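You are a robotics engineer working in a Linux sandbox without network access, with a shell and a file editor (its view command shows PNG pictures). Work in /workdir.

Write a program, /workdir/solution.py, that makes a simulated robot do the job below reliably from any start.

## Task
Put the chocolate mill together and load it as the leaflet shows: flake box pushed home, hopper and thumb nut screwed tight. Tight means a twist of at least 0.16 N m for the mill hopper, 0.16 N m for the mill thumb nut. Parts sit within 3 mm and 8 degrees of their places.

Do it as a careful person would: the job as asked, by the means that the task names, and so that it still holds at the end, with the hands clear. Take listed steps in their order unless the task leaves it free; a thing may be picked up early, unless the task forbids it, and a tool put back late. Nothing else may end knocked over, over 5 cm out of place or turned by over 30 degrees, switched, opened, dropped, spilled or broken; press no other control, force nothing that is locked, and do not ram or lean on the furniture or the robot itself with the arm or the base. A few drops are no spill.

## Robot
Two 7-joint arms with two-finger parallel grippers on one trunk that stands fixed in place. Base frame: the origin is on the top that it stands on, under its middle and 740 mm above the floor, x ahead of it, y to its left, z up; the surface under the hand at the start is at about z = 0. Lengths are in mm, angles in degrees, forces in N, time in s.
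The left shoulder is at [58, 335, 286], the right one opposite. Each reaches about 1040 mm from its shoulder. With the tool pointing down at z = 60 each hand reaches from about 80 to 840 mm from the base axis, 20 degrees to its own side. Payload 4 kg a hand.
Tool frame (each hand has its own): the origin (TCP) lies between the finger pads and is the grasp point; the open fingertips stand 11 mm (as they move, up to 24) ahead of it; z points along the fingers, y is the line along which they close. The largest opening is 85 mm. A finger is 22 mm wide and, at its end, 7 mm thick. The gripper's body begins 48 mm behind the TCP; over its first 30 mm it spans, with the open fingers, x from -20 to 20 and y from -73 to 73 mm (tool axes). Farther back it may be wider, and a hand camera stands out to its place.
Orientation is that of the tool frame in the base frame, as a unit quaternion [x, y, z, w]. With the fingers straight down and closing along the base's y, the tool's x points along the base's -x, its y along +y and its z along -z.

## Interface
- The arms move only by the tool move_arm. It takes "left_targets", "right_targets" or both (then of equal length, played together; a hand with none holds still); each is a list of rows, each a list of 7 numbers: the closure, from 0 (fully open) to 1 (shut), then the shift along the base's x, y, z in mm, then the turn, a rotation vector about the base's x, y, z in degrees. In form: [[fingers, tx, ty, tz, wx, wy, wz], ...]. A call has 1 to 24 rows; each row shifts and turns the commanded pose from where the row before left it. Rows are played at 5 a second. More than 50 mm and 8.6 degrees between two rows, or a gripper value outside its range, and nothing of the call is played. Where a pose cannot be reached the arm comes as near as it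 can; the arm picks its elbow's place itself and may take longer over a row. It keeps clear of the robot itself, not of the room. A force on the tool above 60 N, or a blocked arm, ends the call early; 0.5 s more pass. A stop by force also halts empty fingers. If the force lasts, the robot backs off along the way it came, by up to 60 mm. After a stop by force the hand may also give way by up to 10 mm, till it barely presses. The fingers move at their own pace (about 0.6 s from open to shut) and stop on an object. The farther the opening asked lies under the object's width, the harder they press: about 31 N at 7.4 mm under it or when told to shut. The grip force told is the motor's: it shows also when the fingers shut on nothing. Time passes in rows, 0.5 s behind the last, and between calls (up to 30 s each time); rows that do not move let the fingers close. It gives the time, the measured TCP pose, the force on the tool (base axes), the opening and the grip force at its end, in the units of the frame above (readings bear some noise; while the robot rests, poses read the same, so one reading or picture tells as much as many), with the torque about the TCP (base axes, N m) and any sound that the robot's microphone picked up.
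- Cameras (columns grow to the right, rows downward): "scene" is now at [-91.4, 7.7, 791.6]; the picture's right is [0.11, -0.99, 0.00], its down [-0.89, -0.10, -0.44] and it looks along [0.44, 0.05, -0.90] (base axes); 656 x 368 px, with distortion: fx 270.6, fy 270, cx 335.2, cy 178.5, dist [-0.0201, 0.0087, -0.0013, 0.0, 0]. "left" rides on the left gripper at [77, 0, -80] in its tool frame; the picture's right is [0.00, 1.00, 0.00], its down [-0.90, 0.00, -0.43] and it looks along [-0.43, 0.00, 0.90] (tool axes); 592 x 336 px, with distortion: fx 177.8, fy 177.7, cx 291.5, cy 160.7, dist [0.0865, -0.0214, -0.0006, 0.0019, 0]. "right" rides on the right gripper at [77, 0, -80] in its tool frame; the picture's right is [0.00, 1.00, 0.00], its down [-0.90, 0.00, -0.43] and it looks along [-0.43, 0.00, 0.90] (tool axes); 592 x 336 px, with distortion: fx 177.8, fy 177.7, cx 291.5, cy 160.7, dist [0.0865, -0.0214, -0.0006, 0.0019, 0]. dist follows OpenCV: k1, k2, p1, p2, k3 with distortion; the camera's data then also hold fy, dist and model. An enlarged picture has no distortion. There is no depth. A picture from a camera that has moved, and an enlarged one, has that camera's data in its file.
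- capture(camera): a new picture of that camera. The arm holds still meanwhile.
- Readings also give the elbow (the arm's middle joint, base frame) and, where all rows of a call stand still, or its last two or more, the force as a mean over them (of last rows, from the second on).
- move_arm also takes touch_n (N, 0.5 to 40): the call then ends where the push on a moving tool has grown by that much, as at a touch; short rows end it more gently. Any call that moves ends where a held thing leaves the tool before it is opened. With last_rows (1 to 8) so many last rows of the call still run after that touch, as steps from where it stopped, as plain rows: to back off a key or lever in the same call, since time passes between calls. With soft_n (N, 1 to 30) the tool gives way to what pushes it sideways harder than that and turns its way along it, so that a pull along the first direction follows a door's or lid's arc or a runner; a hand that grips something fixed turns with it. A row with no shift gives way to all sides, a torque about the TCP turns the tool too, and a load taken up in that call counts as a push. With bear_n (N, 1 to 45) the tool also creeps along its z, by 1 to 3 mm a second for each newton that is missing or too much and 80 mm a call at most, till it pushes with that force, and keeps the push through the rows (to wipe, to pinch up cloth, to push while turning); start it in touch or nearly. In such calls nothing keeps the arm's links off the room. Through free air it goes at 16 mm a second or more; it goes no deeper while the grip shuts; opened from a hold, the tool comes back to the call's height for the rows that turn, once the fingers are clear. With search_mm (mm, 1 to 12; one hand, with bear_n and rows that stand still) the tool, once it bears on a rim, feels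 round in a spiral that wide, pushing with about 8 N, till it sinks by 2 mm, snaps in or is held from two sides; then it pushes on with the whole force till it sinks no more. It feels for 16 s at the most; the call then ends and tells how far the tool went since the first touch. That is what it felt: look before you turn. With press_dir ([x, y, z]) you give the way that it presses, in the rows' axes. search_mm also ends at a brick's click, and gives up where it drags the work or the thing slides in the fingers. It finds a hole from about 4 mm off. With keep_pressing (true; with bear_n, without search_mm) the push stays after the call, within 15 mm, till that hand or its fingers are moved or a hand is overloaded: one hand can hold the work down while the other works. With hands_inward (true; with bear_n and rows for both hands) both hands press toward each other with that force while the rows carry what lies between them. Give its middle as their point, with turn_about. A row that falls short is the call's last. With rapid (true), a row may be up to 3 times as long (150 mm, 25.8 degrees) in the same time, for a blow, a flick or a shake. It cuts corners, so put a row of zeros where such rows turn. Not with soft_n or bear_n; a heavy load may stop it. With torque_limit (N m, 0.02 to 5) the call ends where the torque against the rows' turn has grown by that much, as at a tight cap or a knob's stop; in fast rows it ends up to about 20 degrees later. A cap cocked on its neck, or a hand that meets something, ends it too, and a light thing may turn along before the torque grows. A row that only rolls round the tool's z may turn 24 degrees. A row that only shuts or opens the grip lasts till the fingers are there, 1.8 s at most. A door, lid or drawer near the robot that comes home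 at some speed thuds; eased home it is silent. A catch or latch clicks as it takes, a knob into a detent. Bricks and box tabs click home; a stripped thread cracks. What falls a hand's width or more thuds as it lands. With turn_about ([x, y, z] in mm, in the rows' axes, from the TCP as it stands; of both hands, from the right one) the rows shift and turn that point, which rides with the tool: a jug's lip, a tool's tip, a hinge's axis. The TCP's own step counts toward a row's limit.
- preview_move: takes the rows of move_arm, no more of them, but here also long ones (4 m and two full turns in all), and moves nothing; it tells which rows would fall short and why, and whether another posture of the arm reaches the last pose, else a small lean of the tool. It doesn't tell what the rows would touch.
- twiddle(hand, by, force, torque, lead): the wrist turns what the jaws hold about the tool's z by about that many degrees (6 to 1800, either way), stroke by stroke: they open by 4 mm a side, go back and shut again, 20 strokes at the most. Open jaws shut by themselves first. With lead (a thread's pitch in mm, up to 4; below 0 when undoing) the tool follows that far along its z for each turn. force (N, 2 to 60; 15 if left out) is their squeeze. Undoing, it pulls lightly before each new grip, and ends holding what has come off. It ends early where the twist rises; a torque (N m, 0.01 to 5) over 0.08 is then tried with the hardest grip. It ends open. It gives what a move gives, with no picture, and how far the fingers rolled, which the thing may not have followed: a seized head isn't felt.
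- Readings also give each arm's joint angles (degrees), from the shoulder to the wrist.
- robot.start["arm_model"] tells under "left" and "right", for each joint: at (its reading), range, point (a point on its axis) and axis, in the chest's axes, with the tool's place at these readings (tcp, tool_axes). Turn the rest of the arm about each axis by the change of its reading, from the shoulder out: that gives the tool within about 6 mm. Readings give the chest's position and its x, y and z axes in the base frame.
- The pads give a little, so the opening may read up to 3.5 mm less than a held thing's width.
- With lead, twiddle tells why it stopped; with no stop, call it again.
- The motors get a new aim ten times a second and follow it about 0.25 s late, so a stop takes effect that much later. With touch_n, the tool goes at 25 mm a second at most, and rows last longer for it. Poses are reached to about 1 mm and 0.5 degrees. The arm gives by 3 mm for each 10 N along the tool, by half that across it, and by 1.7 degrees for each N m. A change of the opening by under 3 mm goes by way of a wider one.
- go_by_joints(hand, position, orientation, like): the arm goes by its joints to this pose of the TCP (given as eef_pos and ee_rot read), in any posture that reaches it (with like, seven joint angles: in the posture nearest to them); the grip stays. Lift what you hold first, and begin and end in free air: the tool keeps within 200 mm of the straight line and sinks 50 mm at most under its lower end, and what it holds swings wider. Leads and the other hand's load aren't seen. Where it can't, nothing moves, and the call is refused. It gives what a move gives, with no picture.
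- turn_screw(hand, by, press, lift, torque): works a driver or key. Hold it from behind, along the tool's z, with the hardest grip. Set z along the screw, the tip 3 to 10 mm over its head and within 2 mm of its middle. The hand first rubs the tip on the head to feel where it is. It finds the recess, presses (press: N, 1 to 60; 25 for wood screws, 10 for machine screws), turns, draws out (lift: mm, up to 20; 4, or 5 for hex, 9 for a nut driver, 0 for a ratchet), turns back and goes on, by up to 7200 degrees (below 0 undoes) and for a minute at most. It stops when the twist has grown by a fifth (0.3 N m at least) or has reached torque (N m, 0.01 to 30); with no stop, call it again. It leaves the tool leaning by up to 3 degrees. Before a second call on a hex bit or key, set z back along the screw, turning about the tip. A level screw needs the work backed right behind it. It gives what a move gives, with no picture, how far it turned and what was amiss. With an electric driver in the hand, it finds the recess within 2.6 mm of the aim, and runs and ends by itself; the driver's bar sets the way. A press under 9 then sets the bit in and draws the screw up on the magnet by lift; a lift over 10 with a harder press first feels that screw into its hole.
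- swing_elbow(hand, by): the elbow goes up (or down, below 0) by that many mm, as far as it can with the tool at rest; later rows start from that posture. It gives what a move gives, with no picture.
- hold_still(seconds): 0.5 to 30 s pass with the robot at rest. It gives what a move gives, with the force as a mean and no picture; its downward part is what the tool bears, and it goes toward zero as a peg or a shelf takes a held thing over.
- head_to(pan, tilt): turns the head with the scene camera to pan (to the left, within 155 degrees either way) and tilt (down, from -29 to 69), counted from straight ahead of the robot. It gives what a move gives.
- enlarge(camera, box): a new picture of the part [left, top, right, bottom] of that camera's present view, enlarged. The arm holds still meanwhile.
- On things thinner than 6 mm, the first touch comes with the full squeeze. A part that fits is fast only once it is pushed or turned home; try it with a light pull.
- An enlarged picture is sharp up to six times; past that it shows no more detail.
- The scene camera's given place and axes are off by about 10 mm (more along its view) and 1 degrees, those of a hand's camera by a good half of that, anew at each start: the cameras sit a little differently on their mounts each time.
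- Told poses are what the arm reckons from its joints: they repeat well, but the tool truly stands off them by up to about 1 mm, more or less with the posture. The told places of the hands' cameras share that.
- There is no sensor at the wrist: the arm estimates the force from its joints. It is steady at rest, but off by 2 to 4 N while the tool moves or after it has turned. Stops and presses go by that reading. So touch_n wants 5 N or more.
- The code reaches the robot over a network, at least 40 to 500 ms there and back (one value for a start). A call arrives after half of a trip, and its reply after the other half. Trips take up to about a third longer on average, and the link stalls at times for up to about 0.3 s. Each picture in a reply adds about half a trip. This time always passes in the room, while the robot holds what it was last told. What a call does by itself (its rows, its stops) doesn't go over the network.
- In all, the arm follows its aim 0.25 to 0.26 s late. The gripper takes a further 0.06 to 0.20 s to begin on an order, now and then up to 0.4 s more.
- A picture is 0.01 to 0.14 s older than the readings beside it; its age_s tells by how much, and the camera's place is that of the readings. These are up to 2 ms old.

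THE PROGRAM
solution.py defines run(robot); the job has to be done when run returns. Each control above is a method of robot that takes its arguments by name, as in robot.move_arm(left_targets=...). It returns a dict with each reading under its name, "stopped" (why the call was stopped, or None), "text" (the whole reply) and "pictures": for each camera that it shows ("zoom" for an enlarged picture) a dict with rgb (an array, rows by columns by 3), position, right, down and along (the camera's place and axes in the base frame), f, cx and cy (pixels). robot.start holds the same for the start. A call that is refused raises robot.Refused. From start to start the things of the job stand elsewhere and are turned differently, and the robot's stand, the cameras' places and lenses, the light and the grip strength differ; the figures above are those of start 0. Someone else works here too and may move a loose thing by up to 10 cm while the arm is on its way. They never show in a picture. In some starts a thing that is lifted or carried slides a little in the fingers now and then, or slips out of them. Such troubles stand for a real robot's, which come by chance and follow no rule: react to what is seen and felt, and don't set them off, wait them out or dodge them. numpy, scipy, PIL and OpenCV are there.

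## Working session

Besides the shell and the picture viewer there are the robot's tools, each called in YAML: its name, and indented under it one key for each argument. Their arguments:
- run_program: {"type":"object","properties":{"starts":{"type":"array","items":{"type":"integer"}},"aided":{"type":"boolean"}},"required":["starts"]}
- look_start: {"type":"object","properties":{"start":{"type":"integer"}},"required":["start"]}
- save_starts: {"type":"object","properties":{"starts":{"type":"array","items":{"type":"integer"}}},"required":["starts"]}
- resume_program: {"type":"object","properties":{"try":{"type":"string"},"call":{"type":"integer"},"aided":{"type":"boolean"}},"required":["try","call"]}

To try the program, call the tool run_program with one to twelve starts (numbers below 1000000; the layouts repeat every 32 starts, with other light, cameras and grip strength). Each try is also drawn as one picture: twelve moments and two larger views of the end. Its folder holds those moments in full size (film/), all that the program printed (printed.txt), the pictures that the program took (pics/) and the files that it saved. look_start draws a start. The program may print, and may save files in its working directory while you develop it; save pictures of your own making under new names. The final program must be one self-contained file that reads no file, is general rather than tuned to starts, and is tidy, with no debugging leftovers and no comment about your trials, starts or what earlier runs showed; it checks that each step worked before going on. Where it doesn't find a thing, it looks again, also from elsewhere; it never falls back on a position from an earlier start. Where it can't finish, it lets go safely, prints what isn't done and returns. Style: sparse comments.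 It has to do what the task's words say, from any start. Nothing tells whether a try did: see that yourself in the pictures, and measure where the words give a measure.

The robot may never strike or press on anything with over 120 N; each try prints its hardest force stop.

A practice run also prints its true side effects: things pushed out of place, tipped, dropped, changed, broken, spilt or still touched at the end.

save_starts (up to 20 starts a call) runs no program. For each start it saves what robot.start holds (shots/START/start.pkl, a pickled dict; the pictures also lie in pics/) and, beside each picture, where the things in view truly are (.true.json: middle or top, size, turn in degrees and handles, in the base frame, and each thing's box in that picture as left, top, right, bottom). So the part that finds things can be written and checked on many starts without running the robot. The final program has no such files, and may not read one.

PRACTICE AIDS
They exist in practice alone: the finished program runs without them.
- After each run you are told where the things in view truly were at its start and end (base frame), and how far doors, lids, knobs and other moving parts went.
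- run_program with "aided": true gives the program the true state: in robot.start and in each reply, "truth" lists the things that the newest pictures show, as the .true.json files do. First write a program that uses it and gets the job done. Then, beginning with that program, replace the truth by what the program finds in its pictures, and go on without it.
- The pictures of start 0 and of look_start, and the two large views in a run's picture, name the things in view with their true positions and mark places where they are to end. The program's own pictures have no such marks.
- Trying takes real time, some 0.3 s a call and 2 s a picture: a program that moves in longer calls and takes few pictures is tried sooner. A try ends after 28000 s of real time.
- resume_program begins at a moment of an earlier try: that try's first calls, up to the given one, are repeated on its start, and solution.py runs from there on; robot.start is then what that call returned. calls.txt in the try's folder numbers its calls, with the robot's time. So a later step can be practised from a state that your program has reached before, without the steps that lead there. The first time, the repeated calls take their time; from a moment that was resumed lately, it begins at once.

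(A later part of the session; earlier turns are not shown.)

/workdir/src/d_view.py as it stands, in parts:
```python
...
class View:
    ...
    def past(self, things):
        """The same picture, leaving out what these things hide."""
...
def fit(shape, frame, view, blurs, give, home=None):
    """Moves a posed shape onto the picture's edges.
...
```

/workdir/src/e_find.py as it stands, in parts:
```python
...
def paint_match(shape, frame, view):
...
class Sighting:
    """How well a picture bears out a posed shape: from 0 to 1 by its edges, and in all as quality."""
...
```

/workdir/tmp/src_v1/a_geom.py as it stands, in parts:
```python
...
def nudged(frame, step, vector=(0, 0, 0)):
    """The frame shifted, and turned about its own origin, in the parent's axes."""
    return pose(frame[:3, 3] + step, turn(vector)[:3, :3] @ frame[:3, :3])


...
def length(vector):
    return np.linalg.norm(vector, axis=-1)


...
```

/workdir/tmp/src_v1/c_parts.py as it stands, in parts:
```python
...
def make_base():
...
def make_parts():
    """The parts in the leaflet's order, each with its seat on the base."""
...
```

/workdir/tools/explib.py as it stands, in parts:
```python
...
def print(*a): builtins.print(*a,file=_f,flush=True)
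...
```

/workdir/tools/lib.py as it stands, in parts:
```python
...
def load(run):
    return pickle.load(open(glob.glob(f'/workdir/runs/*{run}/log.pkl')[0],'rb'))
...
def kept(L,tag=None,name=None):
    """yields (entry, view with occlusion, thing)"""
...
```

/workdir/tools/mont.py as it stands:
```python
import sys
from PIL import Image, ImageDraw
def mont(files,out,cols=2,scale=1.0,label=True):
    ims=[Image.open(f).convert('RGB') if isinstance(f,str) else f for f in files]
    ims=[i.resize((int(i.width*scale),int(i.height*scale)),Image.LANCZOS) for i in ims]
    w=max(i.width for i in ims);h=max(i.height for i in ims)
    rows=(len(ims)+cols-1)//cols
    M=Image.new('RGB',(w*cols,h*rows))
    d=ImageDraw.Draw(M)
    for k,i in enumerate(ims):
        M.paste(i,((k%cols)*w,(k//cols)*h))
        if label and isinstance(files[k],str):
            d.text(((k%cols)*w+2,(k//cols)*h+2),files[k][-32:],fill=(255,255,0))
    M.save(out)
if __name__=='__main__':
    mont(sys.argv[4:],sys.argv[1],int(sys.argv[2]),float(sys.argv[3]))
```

```bash
cd /workdir && cat > tmp/q1.py <<'E'
exec(open('/workdir/tools/lib.py').read())
R=collections.defaultdict(list)
for f in sorted(glob.glob('/workdir/runs/*/log.pkl')):
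    run=f.split('/')[-2]
    if int(run[:3])<19: continue
    L=pickle.load(open(f,'rb')); T={t.name:t for t in [make_base(),*make_parts()]}
    for e,v,th in kept(L,'seat'):
        if 'others' not in e: continue
        for k,fr in e['others'].items(): T[k].frame=fr
        v=v.past([T[k] for k in e['others']]); s=Sighting(th.shape,e['found'],v)
        R[th.name].append((round(s.quality,2),round(s.edges,2),round(paint_match(th.shape,e['found'],v),2),round(s.share,2),round(float(length(e['found'][:3,3]-e['frame'][:3,3]))),run))
for k,v in R.items():
    v.sort(key=lambda x:x[2]); print(k,len(v),'median',np.median([x[:4] for x in v],0)); 
    v=[x for i,x in enumerate(v) if not('1073' in x[-1] and i>1 and k.endswith('wheel'))]
    for x in v[:5]: print('   ',*x)
    print('   min edges',sorted(x[1] for x in v)[:5],'min share',sorted(float(x[3]) for x in v)[:5])
E
python3 tmp/q1.py; cat src/c_parts.py
```

```text
flake box 64 median [0.34 0.8  0.38 0.31]
    0.12 0.78 0.07 0.31 1 024_start29
    0.13 0.78 0.08 0.31 1 034_start29
    0.16 0.79 0.12 0.31 0 019_start43
    0.16 0.79 0.12 0.31 0 021_start71
    0.15 0.74 0.12 0.31 0 024_start26
   min edges [0.74, 0.75, 0.76, 0.76, 0.77] min share [0.3, 0.3, 0.3, 0.3, 0.31]
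grating disc 73 median [0.85 0.85 0.99 0.79]
    0.14 0.38 0.1 0.84 13 020_start68
    0.15 0.36 0.14 0.83 13 019_start34
    0.19 0.44 0.14 0.82 3 021_start78
    0.15 0.35 0.15 0.84 13 019_start34
    0.18 0.41 0.15 0.83 14 020_start66
   min edges [0.31, 0.33, 0.35, 0.35, 0.36] min share [0.71, 0.72, 0.73, 0.74, 0.74]
hopper 63 median [0.8  0.85 0.49 0.82]
    0.46 0.79 0.24 0.91 0 019_start32
    0.66 0.85 0.36 0.89 1 022_start49
    0.63 0.81 0.36 0.91 0 034_start29
    0.61 0.75 0.38 0.97 0 019_start14
    0.73 0.91 0.38 0.82 1 021_start103
   min edges [0.74, 0.75, 0.76, 0.77, 0.79] min share [0.79, 0.79, 0.8, 0.8, 0.8]
chocolate wheel 86 median [0.33 0.76 0.53 0.28]
    0.1 0.46 0.0 0.65 27 022_start51
    0.06 0.73 0.0 0.27 1 022_start52
    0.12 0.42 0.05 0.65 25 022_start51
    0.11 0.78 0.05 0.29 2 034_start31
    0.15 0.46 0.08 0.68 27 022_start97
   min edges [0.42, 0.45, 0.46, 0.46, 0.66] min share [0.24, 0.25, 0.25, 0.25, 0.25]
press plate 60 median [0.69 0.69 1.   0.64]
    0.75 0.75 0.82 0.64 1 022_start51
    0.61 0.61 0.9 0.62 1 020_start34
    0.69 0.69 0.9 0.63 0 034_start2010
    0.66 0.66 0.91 0.62 0 019_start43
    0.65 0.65 0.91 0.63 0 024_start29
   min edges [0.55, 0.6, 0.61, 0.61, 0.61] min share [0.62, 0.62, 0.62, 0.62, 0.62]
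crank 60 median [0.85 0.85 0.93 0.89]
    0.86 0.86 0.68 0.93 2 024_start29
    0.84 0.84 0.68 0.93 3 034_start29
    0.93 0.93 0.69 0.86 3 019_start32
    0.93 0.93 0.74 0.86 3 021_start77
    0.81 0.81 0.75 0.92 3 022_start99
   min edges [0.76, 0.77, 0.78, 0.78, 0.78] min share [0.8, 0.8, 0.8, 0.8, 0.8]
thumb nut 64 median [0.88 0.88 1.   1.  ]
    0.87 0.87 0.8 1.0 1 019_start15
    0.88 0.88 0.83 1.0 1 021_start76
    0.9 0.9 0.86 1.0 1 034_start2010
    0.77 0.77 0.89 1.0 3 024_start27
    0.89 0.89 0.89 1.0 0 034_start26
   min edges [0.77, 0.77, 0.83, 0.84, 0.84] min share [1.0, 1.0, 1.0, 1.0, 1.0]
# ---------------------------------------------------------------- the things

UPRIGHT, DOWN = np.eye(4), turn(X * 180)
MOUNT = shift(77, 0, -80) @ turn(Y * -25.47) @ turn(Z * 90)
PALM = 48

# Heights and depths in the base's own frame: z is the spindle, the drawer opens to -y.
DECK, HOUSING_FRONT, HOUSING_TOP, SPINDLE_TIP = 16, -47, 70, 153
BOX_HALF, BOX_KNOB_END, BOX_KNOB_HEIGHT, CRANK_THROW = 39, -61, 19.3, 61.3


def fingertip(width):
    """How far the fingertips stand ahead of the TCP at that opening."""
    return float(np.sqrt(57.15 ** 2 - (width / 2 - 4.9) ** 2)) - 32.5


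def slid(held, width, aside, outward, tilt):
    """A part's pose in the tool's frame after it has slid and turned between the pads."""
    pinch = fingertip(width) - 6
    return shift(aside, 0, pinch + outward) @ turn(Y * tilt) @ shift(0, 0, -pinch) @ held


@functools.cache
def hand_model(width):
    """The hand's shape at an opening of whole mm, and points all over it."""
    half, tip, knuckles = width / 2, fingertip(width), 65 + width / 10
    pieces = [block(-20, 20, -45, 45, -78, -PALM, spacing=5), block(-14, 14, -knuckles, knuckles, -95, -55, spacing=5),
              block(-38, 38, -40, 40, -142, -78, spacing=8), block(57, 108, -22, 22, -120, -69, spacing=5),
              block(-78, 44, -46, 46, -190, -140, spacing=8)]
    for reach, inner, outer, back, front in ((11, 0, 7.5, 38, 0), (8, 0, 15, 45, 16), (19.5, 0, 16, 60, 37),
                                             (14, 8, 33, 62, 43)):
        pieces += [block(-reach, reach, *sorted((side * (half + inner), side * (half + outer))),
                         tip - back, tip - front, spacing=3.5) for side in (-1, 1)]
    for side in (-1, 1):
        pieces.append(block(-19.5, 19.5, *sorted((side * (6 + 0.45 * half), side * (48 + 0.6 * half))),
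                            -55, tip - 60, spacing=5))
    shape = Shape(*pieces)
    cells = np.round(shape.skin / np.where(shape.skin[:, 2:] > -20, 3, 8))
    return shape, shape.skin[np.unique(cells, axis=0, return_index=True)[1]]


class Grip:
    """A way to hold a part: the tool's pose in the part's frame, and the opening."""

    def __init__(self, width, point, spin, pitch, reach, roll=0, drawback=0):
        self.width, self.drawback = width, drawback + abs(pitch) / 15 - reach / 10
        self.frame = (pose(point) @ turn(Z * spin) @ DOWN @ turn(X * roll) @ turn(Y * pitch)
                      @ shift(0, 0, reach - fingertip(width)))

    def suits(self, shape):
        """Whether the hand comes in and shuts without meeting the rest of the part."""
        states = ((self.width + 2.5, 0), (self.width + 13, 0), (self.width + 13, 12), (self.width + 13, 25))
        return all(shape.depth(apply(self.frame, hand_model(round(width))[1] - Z * back)).min() > 0.5
                   for width, back in states)


def top_grips(width, point, lowest, spins, pitches=(0,)):
    """Grips from above that leave the part bare below the given height."""
    return [Grip(width, point, spin, pitch,
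                 (point[2] - lowest - 11 * abs(np.sin(np.radians(pitch)))) / np.cos(np.radians(pitch)))
            for pitch in pitches for spin in spins]


def side_grips(width, point, spins, reaches):
    """Grips from all round, to stand a part up or bring it within reach."""
    return [Grip(width, point, spin, pitch, reach)
            for pitch in range(-150, 151, 15) for spin in spins for reach in reaches]


def end_grips(width, point, spins, reaches):
    """Grips that close along the part's z, to move it while it lies on its side."""
    return [Grip(width, point, spin, 0, reach, roll, 4) for spin in spins for roll in (-90, 90) for reach in reaches]


class Thing:
    """A thing on the table; frame is its pose, once it has been found.

    It looks the same again after a turn by period (0: round), may also lie on its rests, and is let go
    slack mm before its seat because the hand can't follow it further.
    """

    def __init__(self, name, shape, paint, period=360, seat=None, rests=(), grips=(), spare_grips=(),
                 slack=0, thread=0, lead=0):
        self.name, self.shape, self.paint, self.period = name, shape, paint, period
        self.seat, self.rests, self.grips, self.spare_grips = seat, rests, grips, spare_grips
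        self.slack, self.thread, self.lead = slack, thread, lead
        self.frame, self.last_seen, self.fitted = None, None, False

    @property
    def middle(self):
        return apply(self.frame, self.shape.middle)

    @property
    def is_loose(self):
        return self.seat is not None and not self.fitted

    @property
    def foot(self):
        return apply(self.frame, self.shape.skin)[:, 2].min()

    def sway(self, held, width):
        """Points in the tool's frame that it may get to by sliding and turning between the fingers."""
        return np.concatenate([apply(slid(held, width, 0, 12, tilt), self.shape.skin[::23])
                               for tilt in range(-90, 91, 30)])

    def sag(self, tool, held, width):
        """How much lower it may come to hang."""
        return apply(tool @ held, self.shape.skin[::23])[:, 2].min() - apply(tool, self.sway(held, width))[:, 2].min()

    def lose(self):
        self.frame, self.last_seen = None, self.middle


def make_base():
    return Thing("base", Shape(
        block(-47, 47, -47, 47, 61.5, 69, rims=(0, 1), posts=False, spacing=4, paint="brown"),
        Cone(28.7, 28.7, 61.5, 69, hole=True),
        block(-47, 47, -47, 47, 54, 61.5, rims=(1, 0), posts=False, spacing=4, paint="brown"),
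        Cone(21.9, 21.9, 54, 61.5, rims=(0, 1), hole=True),
        block(-44, -30, -44, 44, 14.5, 54, rims=(1, 0), spacing=5),
        block(30, 44, -44, 44, 14.5, 54, rims=(1, 0), spacing=5),
        block(-31, 31, 36, 44, 14.5, 54, rims=(1, 0), posts=False, spacing=5),
        block(-65, 65, -105, 60, 0, 14.5, spacing=5, paint="green"),
        block(-22, 22, -4, 4, 56, 60.5, rims=(0, 1), posts=False),
        Cone(4, 4, 60.5, 150, rims=(0, 0)),
        Cone(3, 3, 150, SPINDLE_TIP, rims=(0, 1), count=16)), "green")


def make_parts():
    """The parts in the leaflet's order, each with its seat on the base."""
    round_spins, lying = range(0, 360, 15), turn(X * 90)
    pull, knob = shift(0, -BOX_HALF, BOX_KNOB_HEIGHT) @ lying, shift(CRANK_THROW, 0, 0)
    box = Thing("flake box", Shape(
        block(-28.2, 28.2, -38.4, 38.4, 0, 35, paint="beech"),
        block(-24.1, 24.1, -35.3, 35.3, 4, 35, rims=(0, 1), hole=True),
        Cone(4.8, 4.8, 0, 10.8, (0, 0), pull),
        Cone(8.7, 8.7, 10.8, 18.6, (1, 0), pull, paint="brass", count=20),
        Cone(8.7, 6, 18.6, 21.9, (0, 1), pull, paint="brass", count=20), soft=0.8),
        "brass", 360, shift(0, -3.5, DECK), (turn(Y * 90), turn(Y * -90), turn(X * -90), DOWN),
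        top_grips(57, (0, -24, 25), 14, [-90], (0, -10, -20, 10)) + top_grips(57, (0, -24, 25), 12, [90], (30, 40))
        + [Grip(17.4, (0, -54, BOX_KNOB_HEIGHT), spin, pitch, 7, roll, 6)
           for spin in (-90, 90) for pitch in (0, 12, -12) for roll in range(-60, 61, 15)],
        [grip for y in (-20, 0, 20) for grip in side_grips(57, (0, y, 20), (-90, 90), [7])]
        + [Grip(17.4, (0, -54, BOX_KNOB_HEIGHT), spin, pitch, 7, roll, 6)
           for spin in (-90, 90) for pitch in range(-60, 61, 20) for roll in range(-180, 180, 15)], 45)
    disc = Thing("grating disc", Shape(
        Cone(26.8, 26.8, 0, 2, rims=(0, 1), paint="steel", count=56),
        Cone(8.9, 8.9, 2, 17.4, paint="steel", count=24),
        Cone(4.55, 4.55, 0, 17.4, hole=True, count=16)),
        "steel", 0, shift(0, 0, 62), (turn(X * 138), DOWN),
        top_grips(17.8, (0, 0, 14), 8, round_spins),
        side_grips(17.8, (0, 0, 12), round_spins, [4]) + side_grips(54, (0, 0, 1), round_spins, [6]), 14)
    hopper = Thing("hopper", Shape(
        Cone(29.45, 29.45, 10.3, 47.5, paint="brass"),
        Cone(27.5, 27.5, 0.4, 10.3, rims=(1, 0), paint="brass"),
        Cone(23.95, 23.95, 0.4, 47.5, hole=True), soft=0.4),
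        "brass", 0, shift(0, 0, 64.5), (lying, DOWN),
        top_grips(59, (0, 0, 41), 33, round_spins),
        side_grips(59, (0, 0, 32), round_spins, (12, 5)) + end_grips(47, (0, 0, 24), round_spins, [-16]),
        thread=5.5, lead=2.5)
    wheel = Thing("chocolate wheel", Shape(
        Cone(22.6, 22.6, 1.4, 25.35, paint="cream"),
        Cone(21.2, 22.6, 0, 1.4, rims=(0, 0)),
        Cone(10.4, 10.4, 0, 1.4, rims=(0, 0), hole=True),
        Cone(10.4, 10.4, 1.4, 25.35, hole=True, count=28)),
        "cream", 0, shift(0, 0, 64), (lying,),
        top_grips(45.2, (0, 0, 23), 17, round_spins),
        side_grips(45.2, (0, 0, 17), round_spins, (9, 4)) + end_grips(25.4, (0, 0, 12.7), round_spins, [-6]), 33)
    plate = Thing("press plate", Shape(
        Cone(22.75, 22.75, 0.2, 4.35, paint="black"),
        Cone(12, 12, 4.35, 39.5, rims=(0, 1), paint="black", count=24),
        block(-7.15, 7.15, -7.15, 7.15, 39.5, 50.75, spacing=2, paint="black"),
        Cone(4.45, 4.45, 0, 50.75, hole=True, count=16)),
        "black", 90, shift(0, 0, 90.4), (turn(X * 107),),
        top_grips(14.4, (0, 0, 46), 40.5, range(0, 360, 90)),
        side_grips(24, (0, 0, 27), round_spins, (10, 5)))
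    crank = Thing("crank", Shape(
        Prism([(-12.9, -12.9), (12.6, -12.9), (65, -7.5), (68, -3), (68, 3), (65, 7.5), (12.6, 12.9), (-12.9, 12.9)],
              0.2, 11.8, paint="steel"),
        block(-7.8, 7.8, -7.8, 7.8, 0.2, 11.8, hole=True, spacing=2),
        Cone(4.8, 4.8, 11.8, 20.5, (0, 0), knob),
        Cone(9.6, 11, 20.5, 35.3, (1, 0), knob, paint="brown", count=24),
        Cone(11, 7, 35.3, 43, (0, 1), knob, paint="brown", count=20)),
        "brown", 360, shift(0, 0, 131), (turn(X * 86), turn(X * -86), turn(Y * 155)),
        top_grips(26, (3, 0, 7), 2.5, (0, 180)),
        side_grips(22, (CRANK_THROW, 0, 30), round_spins, (8, 5))
        + side_grips(26, (3, 0, 6), (0, 180), [4])
        + [grip for x in (20, 33) for grip in end_grips(11.6, (x, 0, 6), (-20, 0, 20, 160, 180, 200), (4, -1, -4))])
    nut = Thing("thumb nut", Shape(
        Cone(15, 15, 4.2, 15.15, paint="brass"),
        Cone(10, 10, 0, 4.2, rims=(0, 0)),
        Cone(4.35, 4.35, 0, 15.15, rims=(0, 1), hole=True, count=20)),
        "brass", 0, shift(0, 0, 143.3), (lying, DOWN),
        top_grips(30, (0, 0, 11), 5, round_spins),
        side_grips(30, (0, 0, 9.7), round_spins, (3, 0, -1.5)) + end_grips(15.2, (0, 0, 7.6), round_spins, (3, -2)),
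        thread=8, lead=1.25)
    return box, disc, hopper, wheel, plate, crank, nut


TABLE_WIDTH, TABLE_DEPTH, COUNTER_HEIGHT, COUNTER_FREE = 1200, 830, 180, 140
PASSAGE = Shape(block(-34, 34, -156, -45, DECK - 1, 80, spacing=30), block(-55, 55, -145, -45, 26, 80, spacing=30))
BOARD = Shape(block(-100, 100, -100, 100, 0, 8, spacing=8))
LEAFLET = Shape(block(-210, 210, 0, 297, -40, 0, rims=(0, 1), posts=False, spacing=12, paint="grey"))
LEAFLET_LEAN = turn(Z * -90) @ turn(X * 63)
TRUNK = Shape(Cone(52, 52, 0, 60), block(-60, 72, -28, 28, 0, 140, spacing=30),
              block(-160, 30, -35, 35, 0, 850, spacing=90))
```

```bash
cd /workdir && cat > tmp/q2.py <<'E'
exec(open('/workdir/tools/lib.py').read())
for run in ('034_start1073','022_start51','022_start97'):
    L=load(run); T={t.name:t for t in [make_base(),*make_parts()]}; k=0
    for e,v,th in kept(L,'seat','chocolate wheel'):
        k+=1
        if k%5!=1 and k>3: continue
        for n,fr in e['others'].items(): T[n].frame=fr
        v=v.past([T[n] for n in e['others']])
        S=[Sighting(th.shape,fit(th.shape,nudged(e['frame'],Z*d),v,(2,1.2,.7,.4),(1,1,3,1,1,8)),v) for d in range(0,44,4)]
        print(run,[(round(s.frame[2,3]-64),round(s.edges,2),round(paint_match(th.shape,s.frame,v),2)) for s in S])
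E
python3 tmp/q2.py; grep -h "SETBACK\|GRIP" runs/034_start7/out.txt | cut -c1-160;  n=$(grep -n "SETBACK" runs/034_start31/out.txt | head -1 | cut -d: -f1); sed -n "$((n-14)),$((n+16))p" runs/034_start31/out.txt | cut -c1-250
```

```text
034_start1073 [(-1, 0.34, 0.07), (3, 0.29, 0.06), (8, 0.33, 0.06), (11, 0.27, 0.06), (17, 0.33, 0.04), (20, 0.47, 0.05), (26, 0.52, 0.03), (27, 0.56, 0.04), (29, 0.56, 0.04), (37, 0.3, 0.07), (40, 0.34, 0.1)]
034_start1073 [(-1, 0.36, 0.05), (4, 0.26, 0.05), (8, 0.32, 0.04), (12, 0.25, 0.04), (17, 0.31, 0.03), (20, 0.0, 0.04), (26, 0.5, 0.03), (27, 0.53, 0.03), (30, 0.46, 0.02), (36, 0.3, 0.02), (40, 0.35, 0.05)]
034_start1073 [(-1, 0.37, 0.16), (3, 0.3, 0.14), (9, 0.37, 0.11), (11, 0.31, 0.1), (16, 0.25, 0.09), (20, 0.0, 0.13), (26, 0.52, 0.09), (27, 0.56, 0.1), (29, 0.56, 0.1), (36, 0.32, 0.08), (40, 0.34, 0.14)]
034_start1073 [(-1, 0.36, 0.13), (3, 0.31, 0.12), (9, 0.35, 0.08), (12, 0.32, 0.08), (17, 0.27, 0.09), (21, 0.0, 0.11), (26, 0.5, 0.08), (27, 0.54, 0.09), (29, 0.48, 0.08), (37, 0.31, 0.11), (40, 0.38, 0.09)]
034_start1073 [(-1, 0.35, 0.07), (3, 0.29, 0.08), (8, 0.34, 0.06), (11, 0.34, 0.03), (17, 0.3, 0.04), (20, 0.0, 0.07), (25, 0.52, 0.04), (27, 0.54, 0.05), (28, 0.55, 0.05), (37, 0.34, 0.11), (40, 0.34, 0.06)]
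034_start1073 [(-1, 0.37, 0.02), (3, 0.38, 0.1), (8, 0.34, 0.03), (11, 0.26, 0.1), (15, 0.28, 0.19), (20, 0.0, 0.08), (26, 0.52, 0.08), (27, 0.56, 0.1), (29, 0.52, 0.12), (36, 0.35, 0.06), (39, 0.39, 0.07)]
022_start51 [(-2, 0.34, 0.0), (4, 0.27, 0.07), (7, 0.27, 0.05), (10, 0.2, 0.01), (16, 0.24, 0.08), (19, 0.31, 0.01), (24, 0.42, 0.05), (27, 0.41, 0.02), (29, 0.38, 0.04), (35, 0.33, 0.05), (40, 0.35, 0.09)]
022_start51 [(-2, 0.33, 0.07), (4, 0.28, 0.0), (7, 0.28, 0.16), (11, 0.26, 0.04), (15, 0.22, 0.06), (19, 0.0, 0.1), (24, 0.44, 0.01), (26, 0.46, 0.0), (29, 0.4, 0.08), (35, 0.33, 0.02), (39, 0.35, 0.02)]
022_start51 [(-1, 0.8, 0.47), (0, 0.79, 0.46), (7, 0.29, 0.43), (11, 0.21, 0.16), (15, 0.16, 0.21), (20, 0.0, 0.38), (25, 0.35, 0.47), (28, 0.38, 0.44), (29, 0.36, 0.47), (36, 0.29, 0.38), (40, 0.28, 0.29)]
022_start97 [(-2, 0.3, 0.19), (4, 0.31, 0.28), (8, 0.26, 0.12), (11, 0.23, 0.06), (16, 0.2, 0.14), (20, 0.33, 0.11), (25, 0.46, 0.08), (26, 0.47, 0.08), (30, 0.36, 0.05), (36, 0.31, 0.05), (40, 0.35, 0.14)]
022_start97 [(-2, 0.31, 0.3), (5, 0.24, 0.33), (7, 0.21, 0.33), (11, 0.18, 0.07), (16, 0.21, 0.01), (20, 0.0, 0.08), (25, 0.45, 0.09), (26, 0.45, 0.14), (30, 0.32, 0.05), (36, 0.3, 0.11), (39, 0.34, 0.1)]
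022_start97 [(0, 0.84, 0.59), (1, 0.84, 0.59), (8, 0.27, 0.61), (11, 0.22, 0.66), (16, 0.23, 0.34), (20, 0.0, 0.38), (25, 0.41, 0.45), (26, 0.42, 0.47), (30, 0.26, 0.42), (36, 0.33, 0.43), (40, 0.32, 0.52)]
 106.8 GRIP flake box left 17.40 6.10 [147.85 -39.36  36.63] yaw 5.6 tilt 168.2
 121.5 SETBACK flake box it slipped out of the fingers
 154.3 GRIP flake box left 57 -1.10 [  85.39 -116.91   33.94] yaw -115.4 tilt 179.6
 207.9 GRIP grating disc left 17.80 1.60 [ -1.53 138.9   30.1 ] yaw 165.4 tilt 150.0
 207.9 SETBACK grating disc the left arm finds no clear way
 245.0 SETBACK grating disc the right hand fell short of its goal
 246.8 SETBACK grating disc the right hand fell short of its goal
 274.3 GRIP grating disc left 17.80 1.60 [ -1.88 136.25  30.14] yaw -179.6 tilt 150.2
 274.3 SETBACK grating disc the left arm finds no clear way
 312.1 GRIP grating disc right 17.80 0.60 [ 19.32 139.72  32.23] yaw 45.1 tilt 165.2
 312.1 SETBACK grating disc the right arm finds no clear way
 322.6 GRIP grating disc right 17.80 0.60 [ 20.18 138.83  32.15] yaw 30.0 tilt 164.9
 325.6 SETBACK grating disc it is no longer where it was
 329.5 GRIP grating disc right 17.80 -0.40 [110.16 106.21  32.72] yaw 89.9 tilt 179.5
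 389.6 GRIP grating disc left 17.80 -0.60 [399.43 160.15  32.68] yaw -30.0 tilt 179.6
 434.9 GRIP hopper left 59 -0.20 [289.26 274.48  44.61] yaw -74.1 tilt 176.5
 460.5 GRIP hopper left 59 -0.80 [401.43 159.73  52.65] yaw -30.0 tilt 179.6
 582.2 GRIP chocolate wheel right 45.20 -0.60 [ 375.12 -463.36   42.  ] yaw -75.2 tilt 169.7
 618.3 GRIP press plate right 24 0.00 [ 187.52 -521.15   48.56] yaw -34.0 tilt 164.9
 662.5 GRIP press plate left 14.40 -0.55 [399.92 160.39  65.15] yaw -60.6 tilt 179.7
 712.7 GRIP crank right 22 -0.80 [ 242.22 -533.94   52.14] yaw -70.2 tilt 163.2
 729.0 SETBACK crank it slipped out of the fingers
 738.4 GRIP crank right 11.60 3.60 [ 205.93 -556.47   32.07] yaw 21.0 tilt 164.0
 778.7 SETBACK crank it is no longer where it was
 798.5 GRIP crank right 22 4.50 [ 377.85 -596.37   29.49] yaw 18.6 tilt 167.4
 831.8 GRIP crank left 22 -0.80 [424.22 128.14  46.98] yaw -15.4 tilt 170.4
 831.8 SETBACK crank the right arm finds no clear way
 831.8 GRIP crank left 22 -0.80 [424.22 128.14  46.98] yaw -30.5 tilt 170.4
 831.8 SETBACK crank the right arm finds no clear way
 831.8 GRIP crank left 22 -0.80 [424.22 128.14  46.98] yaw -0.2 tilt 170.4
 831.8 SETBACK crank the right arm finds no clear way
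 874.8 GRIP crank right 22 -0.80 [416.78 127.46  46.34] yaw 45.8 tilt 179.8
 888.0 SETBACK crank it slipped out of the fingers
 911.6 GRIP crank right 22 -0.80 [363.47  65.71  47.34] yaw 95.0 tilt 179.0
 950.6 GRIP crank left 26 -0.45 [443.35 172.1   27.29] yaw 29.3 tilt 179.5
 997.2 GRIP thumb nut right 30 3.00 [ 141.5  -424.2    34.54] yaw -21.9 tilt 153.7
1037.3 GRIP thumb nut left 30 -0.60 [196.29  22.7   29.  ] yaw -60.0 tilt 178.5
 102.7    # 64 move l 6  [171.7, 155.4, 121.3] F [-0.8, 0.0, -0.6] Mz -0.13 w 56.80 37.00 J [50, 17, -8, 132, 2, 46, -21] 
 105.9    # 65 move l 12  [245.7, -28.5, 180.9] F [-2.0, 1.8, -2.7] Mz 0.02 w 56.80 36.70 J [56, 26, -20, 101, 22, 62, 30] 
 108.8    # 66 move l 10  [236.5, -198.1, 127.6] F [-2.6, 1.3, -3.8] Mz -0.17 w 56.80 36.50 J [67, 45, -28, 84, 45, 63, 68] 
 108.8 load flake box [-1.1   0.21  0.39  0.41 -0.33  0.01] 0.69 (0, 0, 0)
 108.8 base [ 356.07 -200.77   -0.6 ] yaw -90.6 tilt 0.0 [ 1.31 -1.47 -0.6  -0.01 -0.03 -0.58] 0.79
 108.8 LINE UP flake box [ 1.31 -1.47 -0.6  -0.01 -0.03 -0.58] held [-15.25   0.05  43.71] 19.83
 112.1    # 69 move l 5  [236.9, -200.4, 77.4] F [-2.9, 1.5, -2.9] Mz -0.14 w 56.80 37.10 J [68, 49, -26, 86, 48, 57, 65] 
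 114.8    # 70 move l 6 {'touch_n': 7} [237.5, -199.6, 52.1] F [1.1, 0.3, 2.6] Mz 0.00 w 56.80 36.70 J [68, 51, -24, 87, 50, 54, 63] 
 115.7    # 71 move l 1  [237.0, -199.0, 51.7] F [2.0, -0.8, 2.6] Mz -0.02 w 56.80 36.00 J [68, 51, -24, 87, 50, 54, 63] 
 116.6    # 72 move l 1  [237.0, -199.1, 51.8] F [1.4, 0.3, 3.2] Mz -0.03 w 56.80 36.70 J [68, 51, -24, 87, 50, 54, 63] 
 118.6    # 73 move l 14 {'touch_n': 7} [248.0, -199.7, 52.4] F [-0.4, -0.5, -0.8] Mz 0.06 w 56.80 36.90 J [67, 51, -24, 86, 50, 54, 65] ['stopped in row 7 (left hand): the force on the tool changed by as much as was asked; the commanded pose now li'
 120.0    # 74 move l 11 {'touch_n': 7} [247.8, -200.2, 52.3] F [0.1, 0.8, 1.7] Mz -0.03 w 56.80 36.00 J [67, 51, -24, 86, 50, 54, 65] ['stopped in row 4 (left hand): the force on the tool changed by as much as was asked; the commanded pose now li']
 121.1    # 75 move l 2  [237.0, -199.5, 52.0] F [1.8, 0.5, 2.1] Mz 0.03 w 56.80 36.20 J [68, 51, -24, 87, 50, 54, 63] 
 122.4    # 76 move l 3  [236.8, -198.6, 75.2] F [0.3, 1.3, -1.1] Mz -0.10 w 56.80 36.30 J [67, 49, -26, 86, 48, 57, 65] 
 122.4 SETBACK flake box it caught on its way in
 123.5    # 77 move l 2  [237.4, -200.2, 127.6] F [0.3, 0.7, -0.5] Mz -0.10 w 56.80 35.90 J [66, 45, -28, 83, 45, 63, 70] 
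 123.5 load flake box [-0.1   0.05  0.03 -0.13 -0.09  0.06] 0.71 (0, 0, 0)
 123.5 base [ 356.18 -200.21   -0.48] yaw -90.5 tilt 0.0 [0.11 0.56 0.12 0.01 0.   0.07] 0.77
 123.5 LINE UP flake box [0.11 0.56 0.12 0.01 0.   0.07] held [-15.35   0.09  43.74] 19.73
 126.1    # 80 move l 5  [236.4, -199.3, 76.8] F [-1.2, 0.8, -0.3] Mz -0.19 w 56.80 36.60 J [68, 49, -26, 86, 48, 57, 66] 
 127.8    # 81 move l 5 {'touch_n': 7} [236.9, -199.5, 52.3] F [0.9, 0.0, 1.5] Mz 0.06 w 56.80 37.00 J [68, 51, -24, 87, 50, 54, 63] 
 131.3    # 82 move l 14 {'touch_n': 7} [279.4, -199.5, 52.0] F [-0.3, -1.1, -0.1] Mz -0.05 w 56.80 36.70 J [64, 52, -24, 85, 50, 53, 68] 
 132.4    # 83 move l 1  [279.4, -199.4, 52.0] F [-0.3, -0.8, -0.2] Mz -0.02 w 66.00 0.00 J [64, 52, -24, 85, 50, 53, 68] 
 133.8    # 84 move l 4  [261.9, -198.8, 99.6] F [-0.5, -1.3, -0.7] Mz 0.02 w 66.00 0.00 J [64, 47, -27, 85, 47, 58, 70] 
 138.0    # 85 move l 12  [484.7, -18.0, 407.8] F [0.6, -0.3, 0.5] Mz 0.11 w 66.00 0.00 J [36, 21, -17, 67, 21, 77, 44] 
 141.9    # 86 move l 12  [385.0, 301.8, 693.1] F [0.9, -1.6, 0.7] Mz 0.14 w 66.00 0.10 J [10, -8, 3, 48, 1, 104, 0] 
 145.9    # 87 move r 12  [449.3, -248.5, 292.3] F [1.8, -3.8, 4.5] Mz -0.10 w 0.00 26.90 J [21, 10, 2, 99, 9, 67, -41] 
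 148.7    # 88 move r 7  [229.7, -192.2, 96.3] F [1.5, -4.7, 4.7] Mz -0.43 w 0.00 26.60 J [49, 24, -7, 132, 20, 44, -73] 
 151.2    # 89 move r 9 {'touch_n': 7} [228.2, -193.4, 51.5] F [0.6, -0.8, 0.2] Mz 0.16 w 0.00 26.50 J [52, 31, -4, 134, 24, 34, -78] 
 154.7    # 90 move r 10 {'touch_n': 7} [274.8, -192.7, 51.4] F [-1.0, 0.2, -0.3] Mz 0.16 w 0.00 26.80 J [46, 33, -3, 129, 25, 37, -72] 
 157.0    # 91 move r 8 {'touch_n': 7} [279.8, -194.2, 51.0] F [-1.4, 0.8, 1.8] Mz -0.10 w 0.00 26.80 J [45, 33, -3, 129, 25, 37, -71] ['stopped in row 7 (right hand): the force on the tool changed by as much as was asked; the commanded pose now l']
```

```bash
cd /workdir && cat tools/win.sh; bash tools/win.sh 034_start7 815 876 | cut -c1-230; bash tools/win.sh 034_start7 195 330 | grep -v "pin\|leads" | cut -c1-200
```

```text
#!/bin/bash
# win.sh RUN T0 T1 [width] [J]
awk -v a=$2 -v b=$3 '$1>=a && $1<=b' /workdir/runs/$1/out.txt | ( [ -n "$5" ] && cat || sed 's/ J \[[^]]*\]//' ) | sed "s/  */ /g; s/stopped in row \([0-9]*\) ([a-z ]*): /stop \1 /; s/the force on the tool changed.*/touch/; s/{'touch_n': 7}/T/; s/ move / /; s/chocolate //; s/grating //; s/press //" | cut -c1-${4:-150}
 816.8 # 377 r 12 [389.5, -254.8, 229.6] F [-0.6, 0.6, -0.2] Mz -0.12 w 21.90 33.50 
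 816.8 REPLAN right 14 [ -0.2 -4.9 13.3 132.7 -0.7 27.8 3.3]
 821.6 # 378 r 12 [423.9, 89.5, 336.2] F [0.6, 1.1, -0.9] Mz -0.22 w 21.90 34.00 
 824.2 # 379 r 9 [404.3, 129.3, 75.6] F [1.0, 1.5, 0.2] Mz -0.28 w 21.90 33.60 
 824.2 load crank [-0.18 0.04 0.25 -0.52 -0.19 0.25] 0.80 (0, 0, 0)
 826.6 # 381 r 6 T [403.3, 127.5, 49.6] F [-0.2, -1.0, 1.8] Mz 0.10 w 21.90 33.40 
 828.6 # 382 r 6 T [403.9, 128.0, 39.2] F [-1.0, 0.4, 0.1] Mz -0.12 w 21.90 34.20 
 830.2 # 383 r 1 [403.8, 127.9, 38.8] F [-1.0, 1.4, -1.7] Mz -0.21 w 31.30 0.00 
 831.8 # 384 r 4 [357.9, 127.7, 60.1] F [1.0, 1.4, -1.4] Mz -0.21 w 31.30 0.00 
 831.8 GRIP crank left 22 -0.80 [424.22 128.14 46.98] yaw -15.4 tilt 170.4
 831.8 SETBACK crank the right arm finds no clear way
 831.8 GRIP crank left 22 -0.80 [424.22 128.14 46.98] yaw -30.5 tilt 170.4
 831.8 SETBACK crank the right arm finds no clear way
 831.8 GRIP crank left 22 -0.80 [424.22 128.14 46.98] yaw -0.2 tilt 170.4
 831.8 SETBACK crank the right arm finds no clear way
 864.0 # 385 go_b r 0 [358.3, 127.5, 60.1] F [-0.9, 0.7, -2.2] Mz -0.21 w 31.30 0.00 
 867.3 # 386 r 12 [357.5, 128.0, 130.4] F [0.0, -1.1, -0.1] Mz 0.25 w 85.20 0.10 
 870.6 # 387 r 12 [396.2, 91.1, 129.5] F [-0.7, -3.4, -0.9] Mz 0.67 w 85.20 0.00 
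 873.8 # 388 r 12 [435.0, 141.2, 149.4] F [-1.5, -1.1, 0.2] Mz -0.02 w 85.20 0.10 
 874.8 # 389 r 1 [445.8, 158.6, 169.4] F [-1.2, -0.3, 0.4] Mz -0.03 w 85.20 0.00 
 874.8 pin crank [415.9 188.63 -2.82] yaw -89.2 tilt 0.2 0.79
 874.8 GRIP crank right 22 -0.80 [416.78 127.46 46.34] yaw 45.8 tilt 179.8
 195.9 # 108 l 3 [191.2, -91.2, 93.8] F [0.6, 0.2, 2.6] Mz 0.14 w 0.00 26.80 
 198.5 # 109 l 9 T [192.9, -90.5, 48.6] F [2.4, 1.0, -2.8] Mz -0.07 w 0.00 26.90 
 201.5 # 110 l 10 T [207.1, -136.6, 47.3] F [-1.3, -0.3, 0.7] Mz -0.27 w 0.00 26.60 
 203.9 # 111 l 8 T [207.9, -140.4, 46.9] F [-1.5, -0.1, -2.7] Mz 0.17 w 0.00 24.80 ['stop 8 touch
 204.9 # 112 l 1 [206.2, -132.7, 48.0] F [1.1, -3.3, -2.9] Mz 0.27 w 0.00 27.10 
 206.5 # 113 l 4 [205.1, -132.4, 92.8] F [0.0, -3.5, -3.3] Mz 0.04 w 0.00 26.90 
 207.9 # 114 l 3 [218.2, -171.9, 199.2] F [2.2, -1.4, -2.6] Mz -0.03 w 85.20 0.10 
 207.9 base [ 233.71 -218.27 0.01] yaw -162.1 tilt 0.1 [-0.34 0.59 0.55 0.06 0.13 -0.16] 0.76
 207.9 SEAT flake box [ 0.17 -0.31 -0.01 0.22 0.05 0.24] 0.78
 207.9 GRIP disc left 17.80 1.60 [ -1.53 138.9 30.1 ] yaw 165.4 tilt 150.0
 207.9 SETBACK disc the left arm finds no clear way
 226.6 # 117 go_b l 0 [217.9, -172.1, 199.2] F [1.2, -0.9, -1.7] Mz -0.04 w 85.20 0.10 
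 229.8 # 118 l 12 [415.6, -46.2, 411.1] F [-0.4, -1.3, -3.1] Mz 0.11 w 58.50 0.00 
 233.0 # 119 l 12 [453.4, 182.8, 605.0] F [1.6, -1.8, -4.3] Mz -0.22 w 58.50 0.00 
 235.2 # 120 l 7 [384.4, 301.1, 693.3] F [0.9, -3.0, -6.5] Mz -0.08 w 58.50 0.00 
 239.4 # 121 r 12 [441.8, -72.6, 486.9] F [-2.2, 0.5, -4.6] Mz -0.03 w 85.20 0.10 
 243.4 # 122 r 12 [28.2, 156.1, 280.4] F [-2.2, 0.5, -3.9] Mz 0.21 w 85.20 0.10 
 245.0 # 123 r 5 [26.6, 155.3, 174.7] F [-3.0, 0.0, -3.7] Mz 0.17 w 85.20 0.10 ['right hand out of reach, approached as far as the arm can: row 4 (row
 245.0 SETBACK disc the right hand fell short of its goal
 246.8 # 124 r 2 [26.6, 155.3, 175.0] F [-3.9, -0.2, -3.7] Mz 0.27 w 85.20 0.00 ['right hand out of reach, approached as far as the arm can: row 1 (ro
 246.8 SETBACK disc the right hand fell short of its goal
 251.2 # 125 r 12 [370.9, 30.6, 435.0] F [-4.8, 1.7, -4.7] Mz 0.18 w 85.20 0.00 
 255.2 # 126 r 12 [419.1, -430.6, 641.2] F [-1.6, 0.7, -4.6] Mz 0.10 w 85.20 0.10 
 256.6 # 127 r 3 [326.2, -517.2, 693.6] F [-0.6, 3.6, -5.2] Mz -0.17 w 85.20 0.10 
 261.9 # 128 go_b l 0 [383.2, 300.5, 692.5] F [-1.4, -2.9, -7.1] Mz 0.01 w 58.50 0.10 
 261.9 REPLAN left 22 [ 71.5 -12.6 -37.1 47.4 -31.1 109.1 19. ]
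 267.1 # 129 go_b l 0 [383.2, 300.5, 692.6] F [-1.1, -3.0, -6.4] Mz 0.16 w 58.50 0.00 
 267.1 REPLAN left 22 [ 71.5 -12.6 -37.1 47.4 -31.1 109.1 19. ]
 274.3 # 130 l 12 [184.9, 211.1, 417.3] F [-0.6, -1.3, -2.0] Mz 0.18 w 85.20 0.00 
 274.3 REPLAN left 10 [ 17.6 -51.9 -15.4 114.2 -19.4 84.9 102.2]
 274.3 GRIP disc left 17.80 1.60 [ -1.88 136.25 30.14] yaw -179.6 tilt 150.2
 274.3 SETBACK disc the left arm finds no clear way
 284.6 # 131 l 12 [366.3, 269.9, 668.1] F [-0.2, -1.2, -7.1] Mz 0.01 w 58.50 0.10 
 285.7 # 132 l 1 [384.2, 302.2, 693.0] F [-1.0, -5.2, -6.7] Mz 0.43 w 58.50 0.00 
 306.1 # 133 r 12 [455.8, -83.5, 461.6] F [-1.5, 0.4, -2.8] Mz -0.02 w 85.20 0.10 
 310.0 # 134 r 12 [49.7, 135.7, 230.8] F [-2.5, 3.3, -4.9] Mz 0.16 w 85.20 0.00 
 312.1 # 135 r 3 [47.4, 137.3, 153.7] F [-2.2, 1.0, -5.2] Mz 0.21 w 85.20 0.00 
 312.1 GRIP disc right 17.80 0.60 [ 19.32 139.72 32.23] yaw 45.1 tilt 165.2
 312.1 SETBACK disc the right arm finds no clear way
 322.6 # 138 r 4 [49.2, 154.7, 154.3] F [0.0, 2.0, -4.5] Mz 0.18 w 85.20 0.00 
 322.6 GRIP disc right 17.80 0.60 [ 20.18 138.83 32.15] yaw 30.0 tilt 164.9
 325.6 # 141 r 2 [31.7, 145.3, 79.9] F [-1.4, 0.8, -3.4] Mz 0.17 w 58.50 0.10 
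 325.6 measure disc [ 17.42 136.62 0. ] yaw -0.0 tilt 0.0 [ 1.89 0.48 -0.35 0.05 -0.09 0. ] 0.03 0.01
 325.6 measure disc [ 57.84 134.39 5.77] yaw -0.9 tilt 12.1 [42.31 -1.75 5.42 5.3 10.82 -1.4 ] 0.29 0.28
 325.6 SETBACK disc it is no longer where it was
 329.5 # 143 r 2 [53.2, 146.0, 154.1] F [-3.3, 1.2, -3.8] Mz 0.25 w 85.20 0.10 
 329.5 GRIP disc right 17.80 -0.40 [110.16 106.21 32.72] yaw 89.9 tilt 179.5
```

```bash
cd /workdir && bash tools/win.sh 034_start7 830 875 200 j | grep "#"; cat tmp/s1.py; cat tools/sim.py 2>/dev/null || ls tools
```

```text
 830.2 # 383 r 1 [403.8, 127.9, 38.8] F [-1.0, 1.4, -1.7] Mz -0.21 w 31.30 0.00 J [72, 66, -15, 101, 98, 76, -162] 
 831.8 # 384 r 4 [357.9, 127.7, 60.1] F [1.0, 1.4, -1.4] Mz -0.21 w 31.30 0.00 J [76, 63, -18, 103, 93, 80, -162] 
 864.0 # 385 go_b r 0 [358.3, 127.5, 60.1] F [-0.9, 0.7, -2.2] Mz -0.21 w 31.30 0.00 J [68, 67, -30, 102, 99, 90, -161] 
 867.3 # 386 r 12 [357.5, 128.0, 130.4] F [0.0, -1.1, -0.1] Mz 0.25 w 85.20 0.10 J [68, 57, -31, 104, 94, 89, -75] 
 870.6 # 387 r 12 [396.2, 91.1, 129.5] F [-0.7, -3.4, -0.9] Mz 0.67 w 85.20 0.00 J [64, 57, -29, 94, 82, 89, -8] 
 873.8 # 388 r 12 [435.0, 141.2, 149.4] F [-1.5, -1.1, 0.2] Mz -0.02 w 85.20 0.10 J [37, 61, -43, 47, 34, 91, -19] 
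 874.8 # 389 r 1 [445.8, 158.6, 169.4] F [-1.2, -0.3, 0.4] Mz -0.03 w 85.20 0.00 J [35, 61, -45, 43, 30, 91, -19] 
exec(open('/workdir/tools/sim.py').read())
for n in map(int,sys.argv[1:]):
    t=time.time(); sim,w=scene(n); print(n,play(sim,w),sim.rows,round(time.time()-t),flush=True)
# kinematic stand-in for testing the planner
exec(open('/workdir/tools/lib.py').read())
QUIET=True
class Sim:
    class Refused(Exception): pass
    def __init__(s,st): s.start=st; s.r=dict(st); s.rows=0; s.gbj=0
    def put(s,arm,q):
        T=chain(arm.shoulder,q)[0]; h=arm.side
        s.r.update({h+'_eef_pos':T[:3,3],h+'_ee_rot':Rotation.from_matrix(T[:3,:3]).as_quat(),h+'_joint angles':q*JOINT_SIGNS[h],'stopped':None,'text':''})
    def move_arm(s,left_targets=None,right_targets=None,**k):
        arm=s.w.arms[left_targets is None]; rows=left_targets or right_targets; T=arm.tool; q=arm.angles
        for r in rows:
            assert length(np.array(r[1:4]))<=50 and length(np.array(r[4:]))<=8.6,r
            T=nudged(T,r[1:4],r[4:]); q=follow(arm.shoulder,q,T); s.rows+=1
            if not ((q>JOINT_LOW-4)&(q<JOINT_HIGH+3)).all(): s.ev.append('RANGE')
        s.put(arm,q); w=85*(1-rows[-1][0])
        if w<1:
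            if arm.load: w=arm.width
            elif len(s.w.using)==2 and len(rows)==1 and not any(rows[0][1:]): w=s.w.using[1].width
        s.r[arm.side+'_grip_width']=w
        return dict(s.r)
    def go_by_joints(s,hand,position,orientation,like):
        arm=s.w.arms[hand=='right']; s.put(arm,np.array(like)*JOINT_SIGNS[hand]); s.gbj+=1; return dict(s.r)
def rest_on(room,th,xy,R):
    c=R@pose(-th.shape.middle); p=apply(pose((*xy,0))@c,th.shape.skin)
    return pose((*xy,(room.ground(p)-p[:,2]).max()))@c
_plans={}
def scene(n,rng=None,fallen=0):
    st,tr=shot(n); sim=Sim(st); w=sim.w=Fitter(sim); room=w.room; sim.ev=[]
    if n not in _plans: w.eyes.map_table(); _plans[n]=room.walls,room.leaflet
    room.walls,room.leaflet=_plans[n]
    room.boards=[shift(*t['centre'][:2],0)@turn(Z*t['yaw']) for k,t in tr.items() if 'board' in k]
    for a in w.arms: sim.put(a,follow(a.shoulder,a.angles,a.tool)); a.readings.update(sim.r); a.rest=room.resting_posture(a)
    for th in room.things:
        t=tr.get(TRUE[th.name]) or truth_at(load('006_start7'))[TRUE[th.name]]
        R=turn(Z*(t['yaw'] if rng is None else rng.uniform(0,360)))
        if th.rests and fallen and rng.random()<fallen: R=R@th.rests[rng.integers(len(th.rests))]
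        th.frame=rest_on(room,th,t['centre'][:2],R)
    w.base.frame=grounded(w.base.frame)
    for f in ('inspect','measure','measure_base'): setattr(w.eyes,f,lambda *a:None)
    w.eyes.check_load=lambda *a:None
    def lf(things):
        for t in things: t.frame=t._old
    for t in room.things:
        def lose(t=t): t._old=t.frame; t.frame,t.last_seen=None,None
        t.lose=lose
    w.look_for=lf; w.screw_tight=lambda arm,part: w.let_go(arm)
    def cs(arm,part,*a):
        spin=turn(Z*heading((inverse(w.base.frame)@part.frame)[:3,0])); part.fitted=True; part.seat=part.seat@spin; part.frame=w.base.frame@part.seat
        if hasattr(w,'look_down') and not w.look_down(arm,part): sim.ev.append('NOLOOK')
    w.check_seat=cs
    old=w.put_down
    def pd(arm,pl):
        p=arm.load; old(arm,pl); up=p.frame[2,:3]; tilt=angle_between(up,Z)
        def tgt(r): return r[2,:3] if p.period==360 else unit(np.r_[unit(up[:2])*length(r[2,:2]),r[2,2]])
        u=Z if tilt<(75 if p.name in('grating disc','crank') else 48) else min((tgt(r) for r in p.rests),key=lambda u:angle_between(u,up))
        wu=p.frame[:3,:3]@u; R=turn(unit(np.cross(wu,Z))*angle_between(wu,Z))@pose(rotation=p.frame[:3,:3])
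        p.frame=rest_on(room,p,p.middle[:2],R); sim.ev.append(f'stage{tilt:.0f}' if tilt>1 else 'stage')
    w.put_down=pd
    return sim,w
def play(sim,w,only=None):
    out=[]; w.park_arms(); B=w.base.frame
    try:
        if only in (None,'flake box'): w.make_room()
    except Setback as e: out.append('ROOM '+str(e))
    if B is not w.base.frame: out.append('made room')
    for p in w.parts:
        sim.ev=[]; w.using,w.blame,w.room.elbow_play=[],collections.Counter(),15; t=time.time(); F=p.frame
        try:
            for _ in range(10 if only in(None,p.name) else 0):
                try: w.advance(p)
                except Setback as e: sim.ev.append(str(e)[-22:]); w.blame.update(dict.fromkeys(w.using,e.blame)); w.room.elbow_play=30
                if p.fitted or sum('get at' in e for e in sim.ev)>1: break
        except KeyError: pass
        if not p.fitted:
            if only in(None,p.name): sim.ev.append('FAIL '+P(F))
            p.fitted=True; p.frame=w.base.frame@p.seat
            for a in w.arms: a.load=None
        if time.time()-t>15: sim.ev.append(f'{time.time()-t:.0f}s')
        if sim.ev: out.append(f"{p.name.split()[-1]}{angle_between(F[:3,2],Z):.0f}: {', '.join(k+('x%d'%len(g) if len(g)>1 else '') for k,g in ((k,list(g)) for k,g in itertools.groupby(sim.ev)))}")
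    return out
def why(room,arm,q,bulk):
    l=arm.links(q)[12:]
    return f"range {within_range(q)} fix {room.fixture_gap(l).min()-70:.0f} other {cdist(l,bulk).min()-116:.0f} self {cdist(l[-12:],arm.links(q)[:12]).min()-106:.0f} q {q.round()}"

def restore(run):
    S=pickle.load(open(f'/workdir/tmp/state_{run}.pkl','rb')); sim,w=scene(0); room=w.room
    for a,(rest,mount,op,ld,held) in zip(w.arms,S['arms']):
        a.shoulder=Arm(Fake(S['start']),a.side,{}).shoulder; a.rest,a.mount,a.opening,a.held=rest,mount,op,held; a.load=next((t for t in room.things if t.name==ld),None)
    sim.r.update(S['readings']); w.arms[0].readings.update(S['readings']); room.walls,room.leaflet,room.boards=S['walls'],S['leaflet'],S['boards']
    for t,(f,fitted,seat) in zip(room.things,S['things']): t.frame,t.fitted,t.seat=f,fitted,seat
    sim.truth=S['truth']; return sim,w
```

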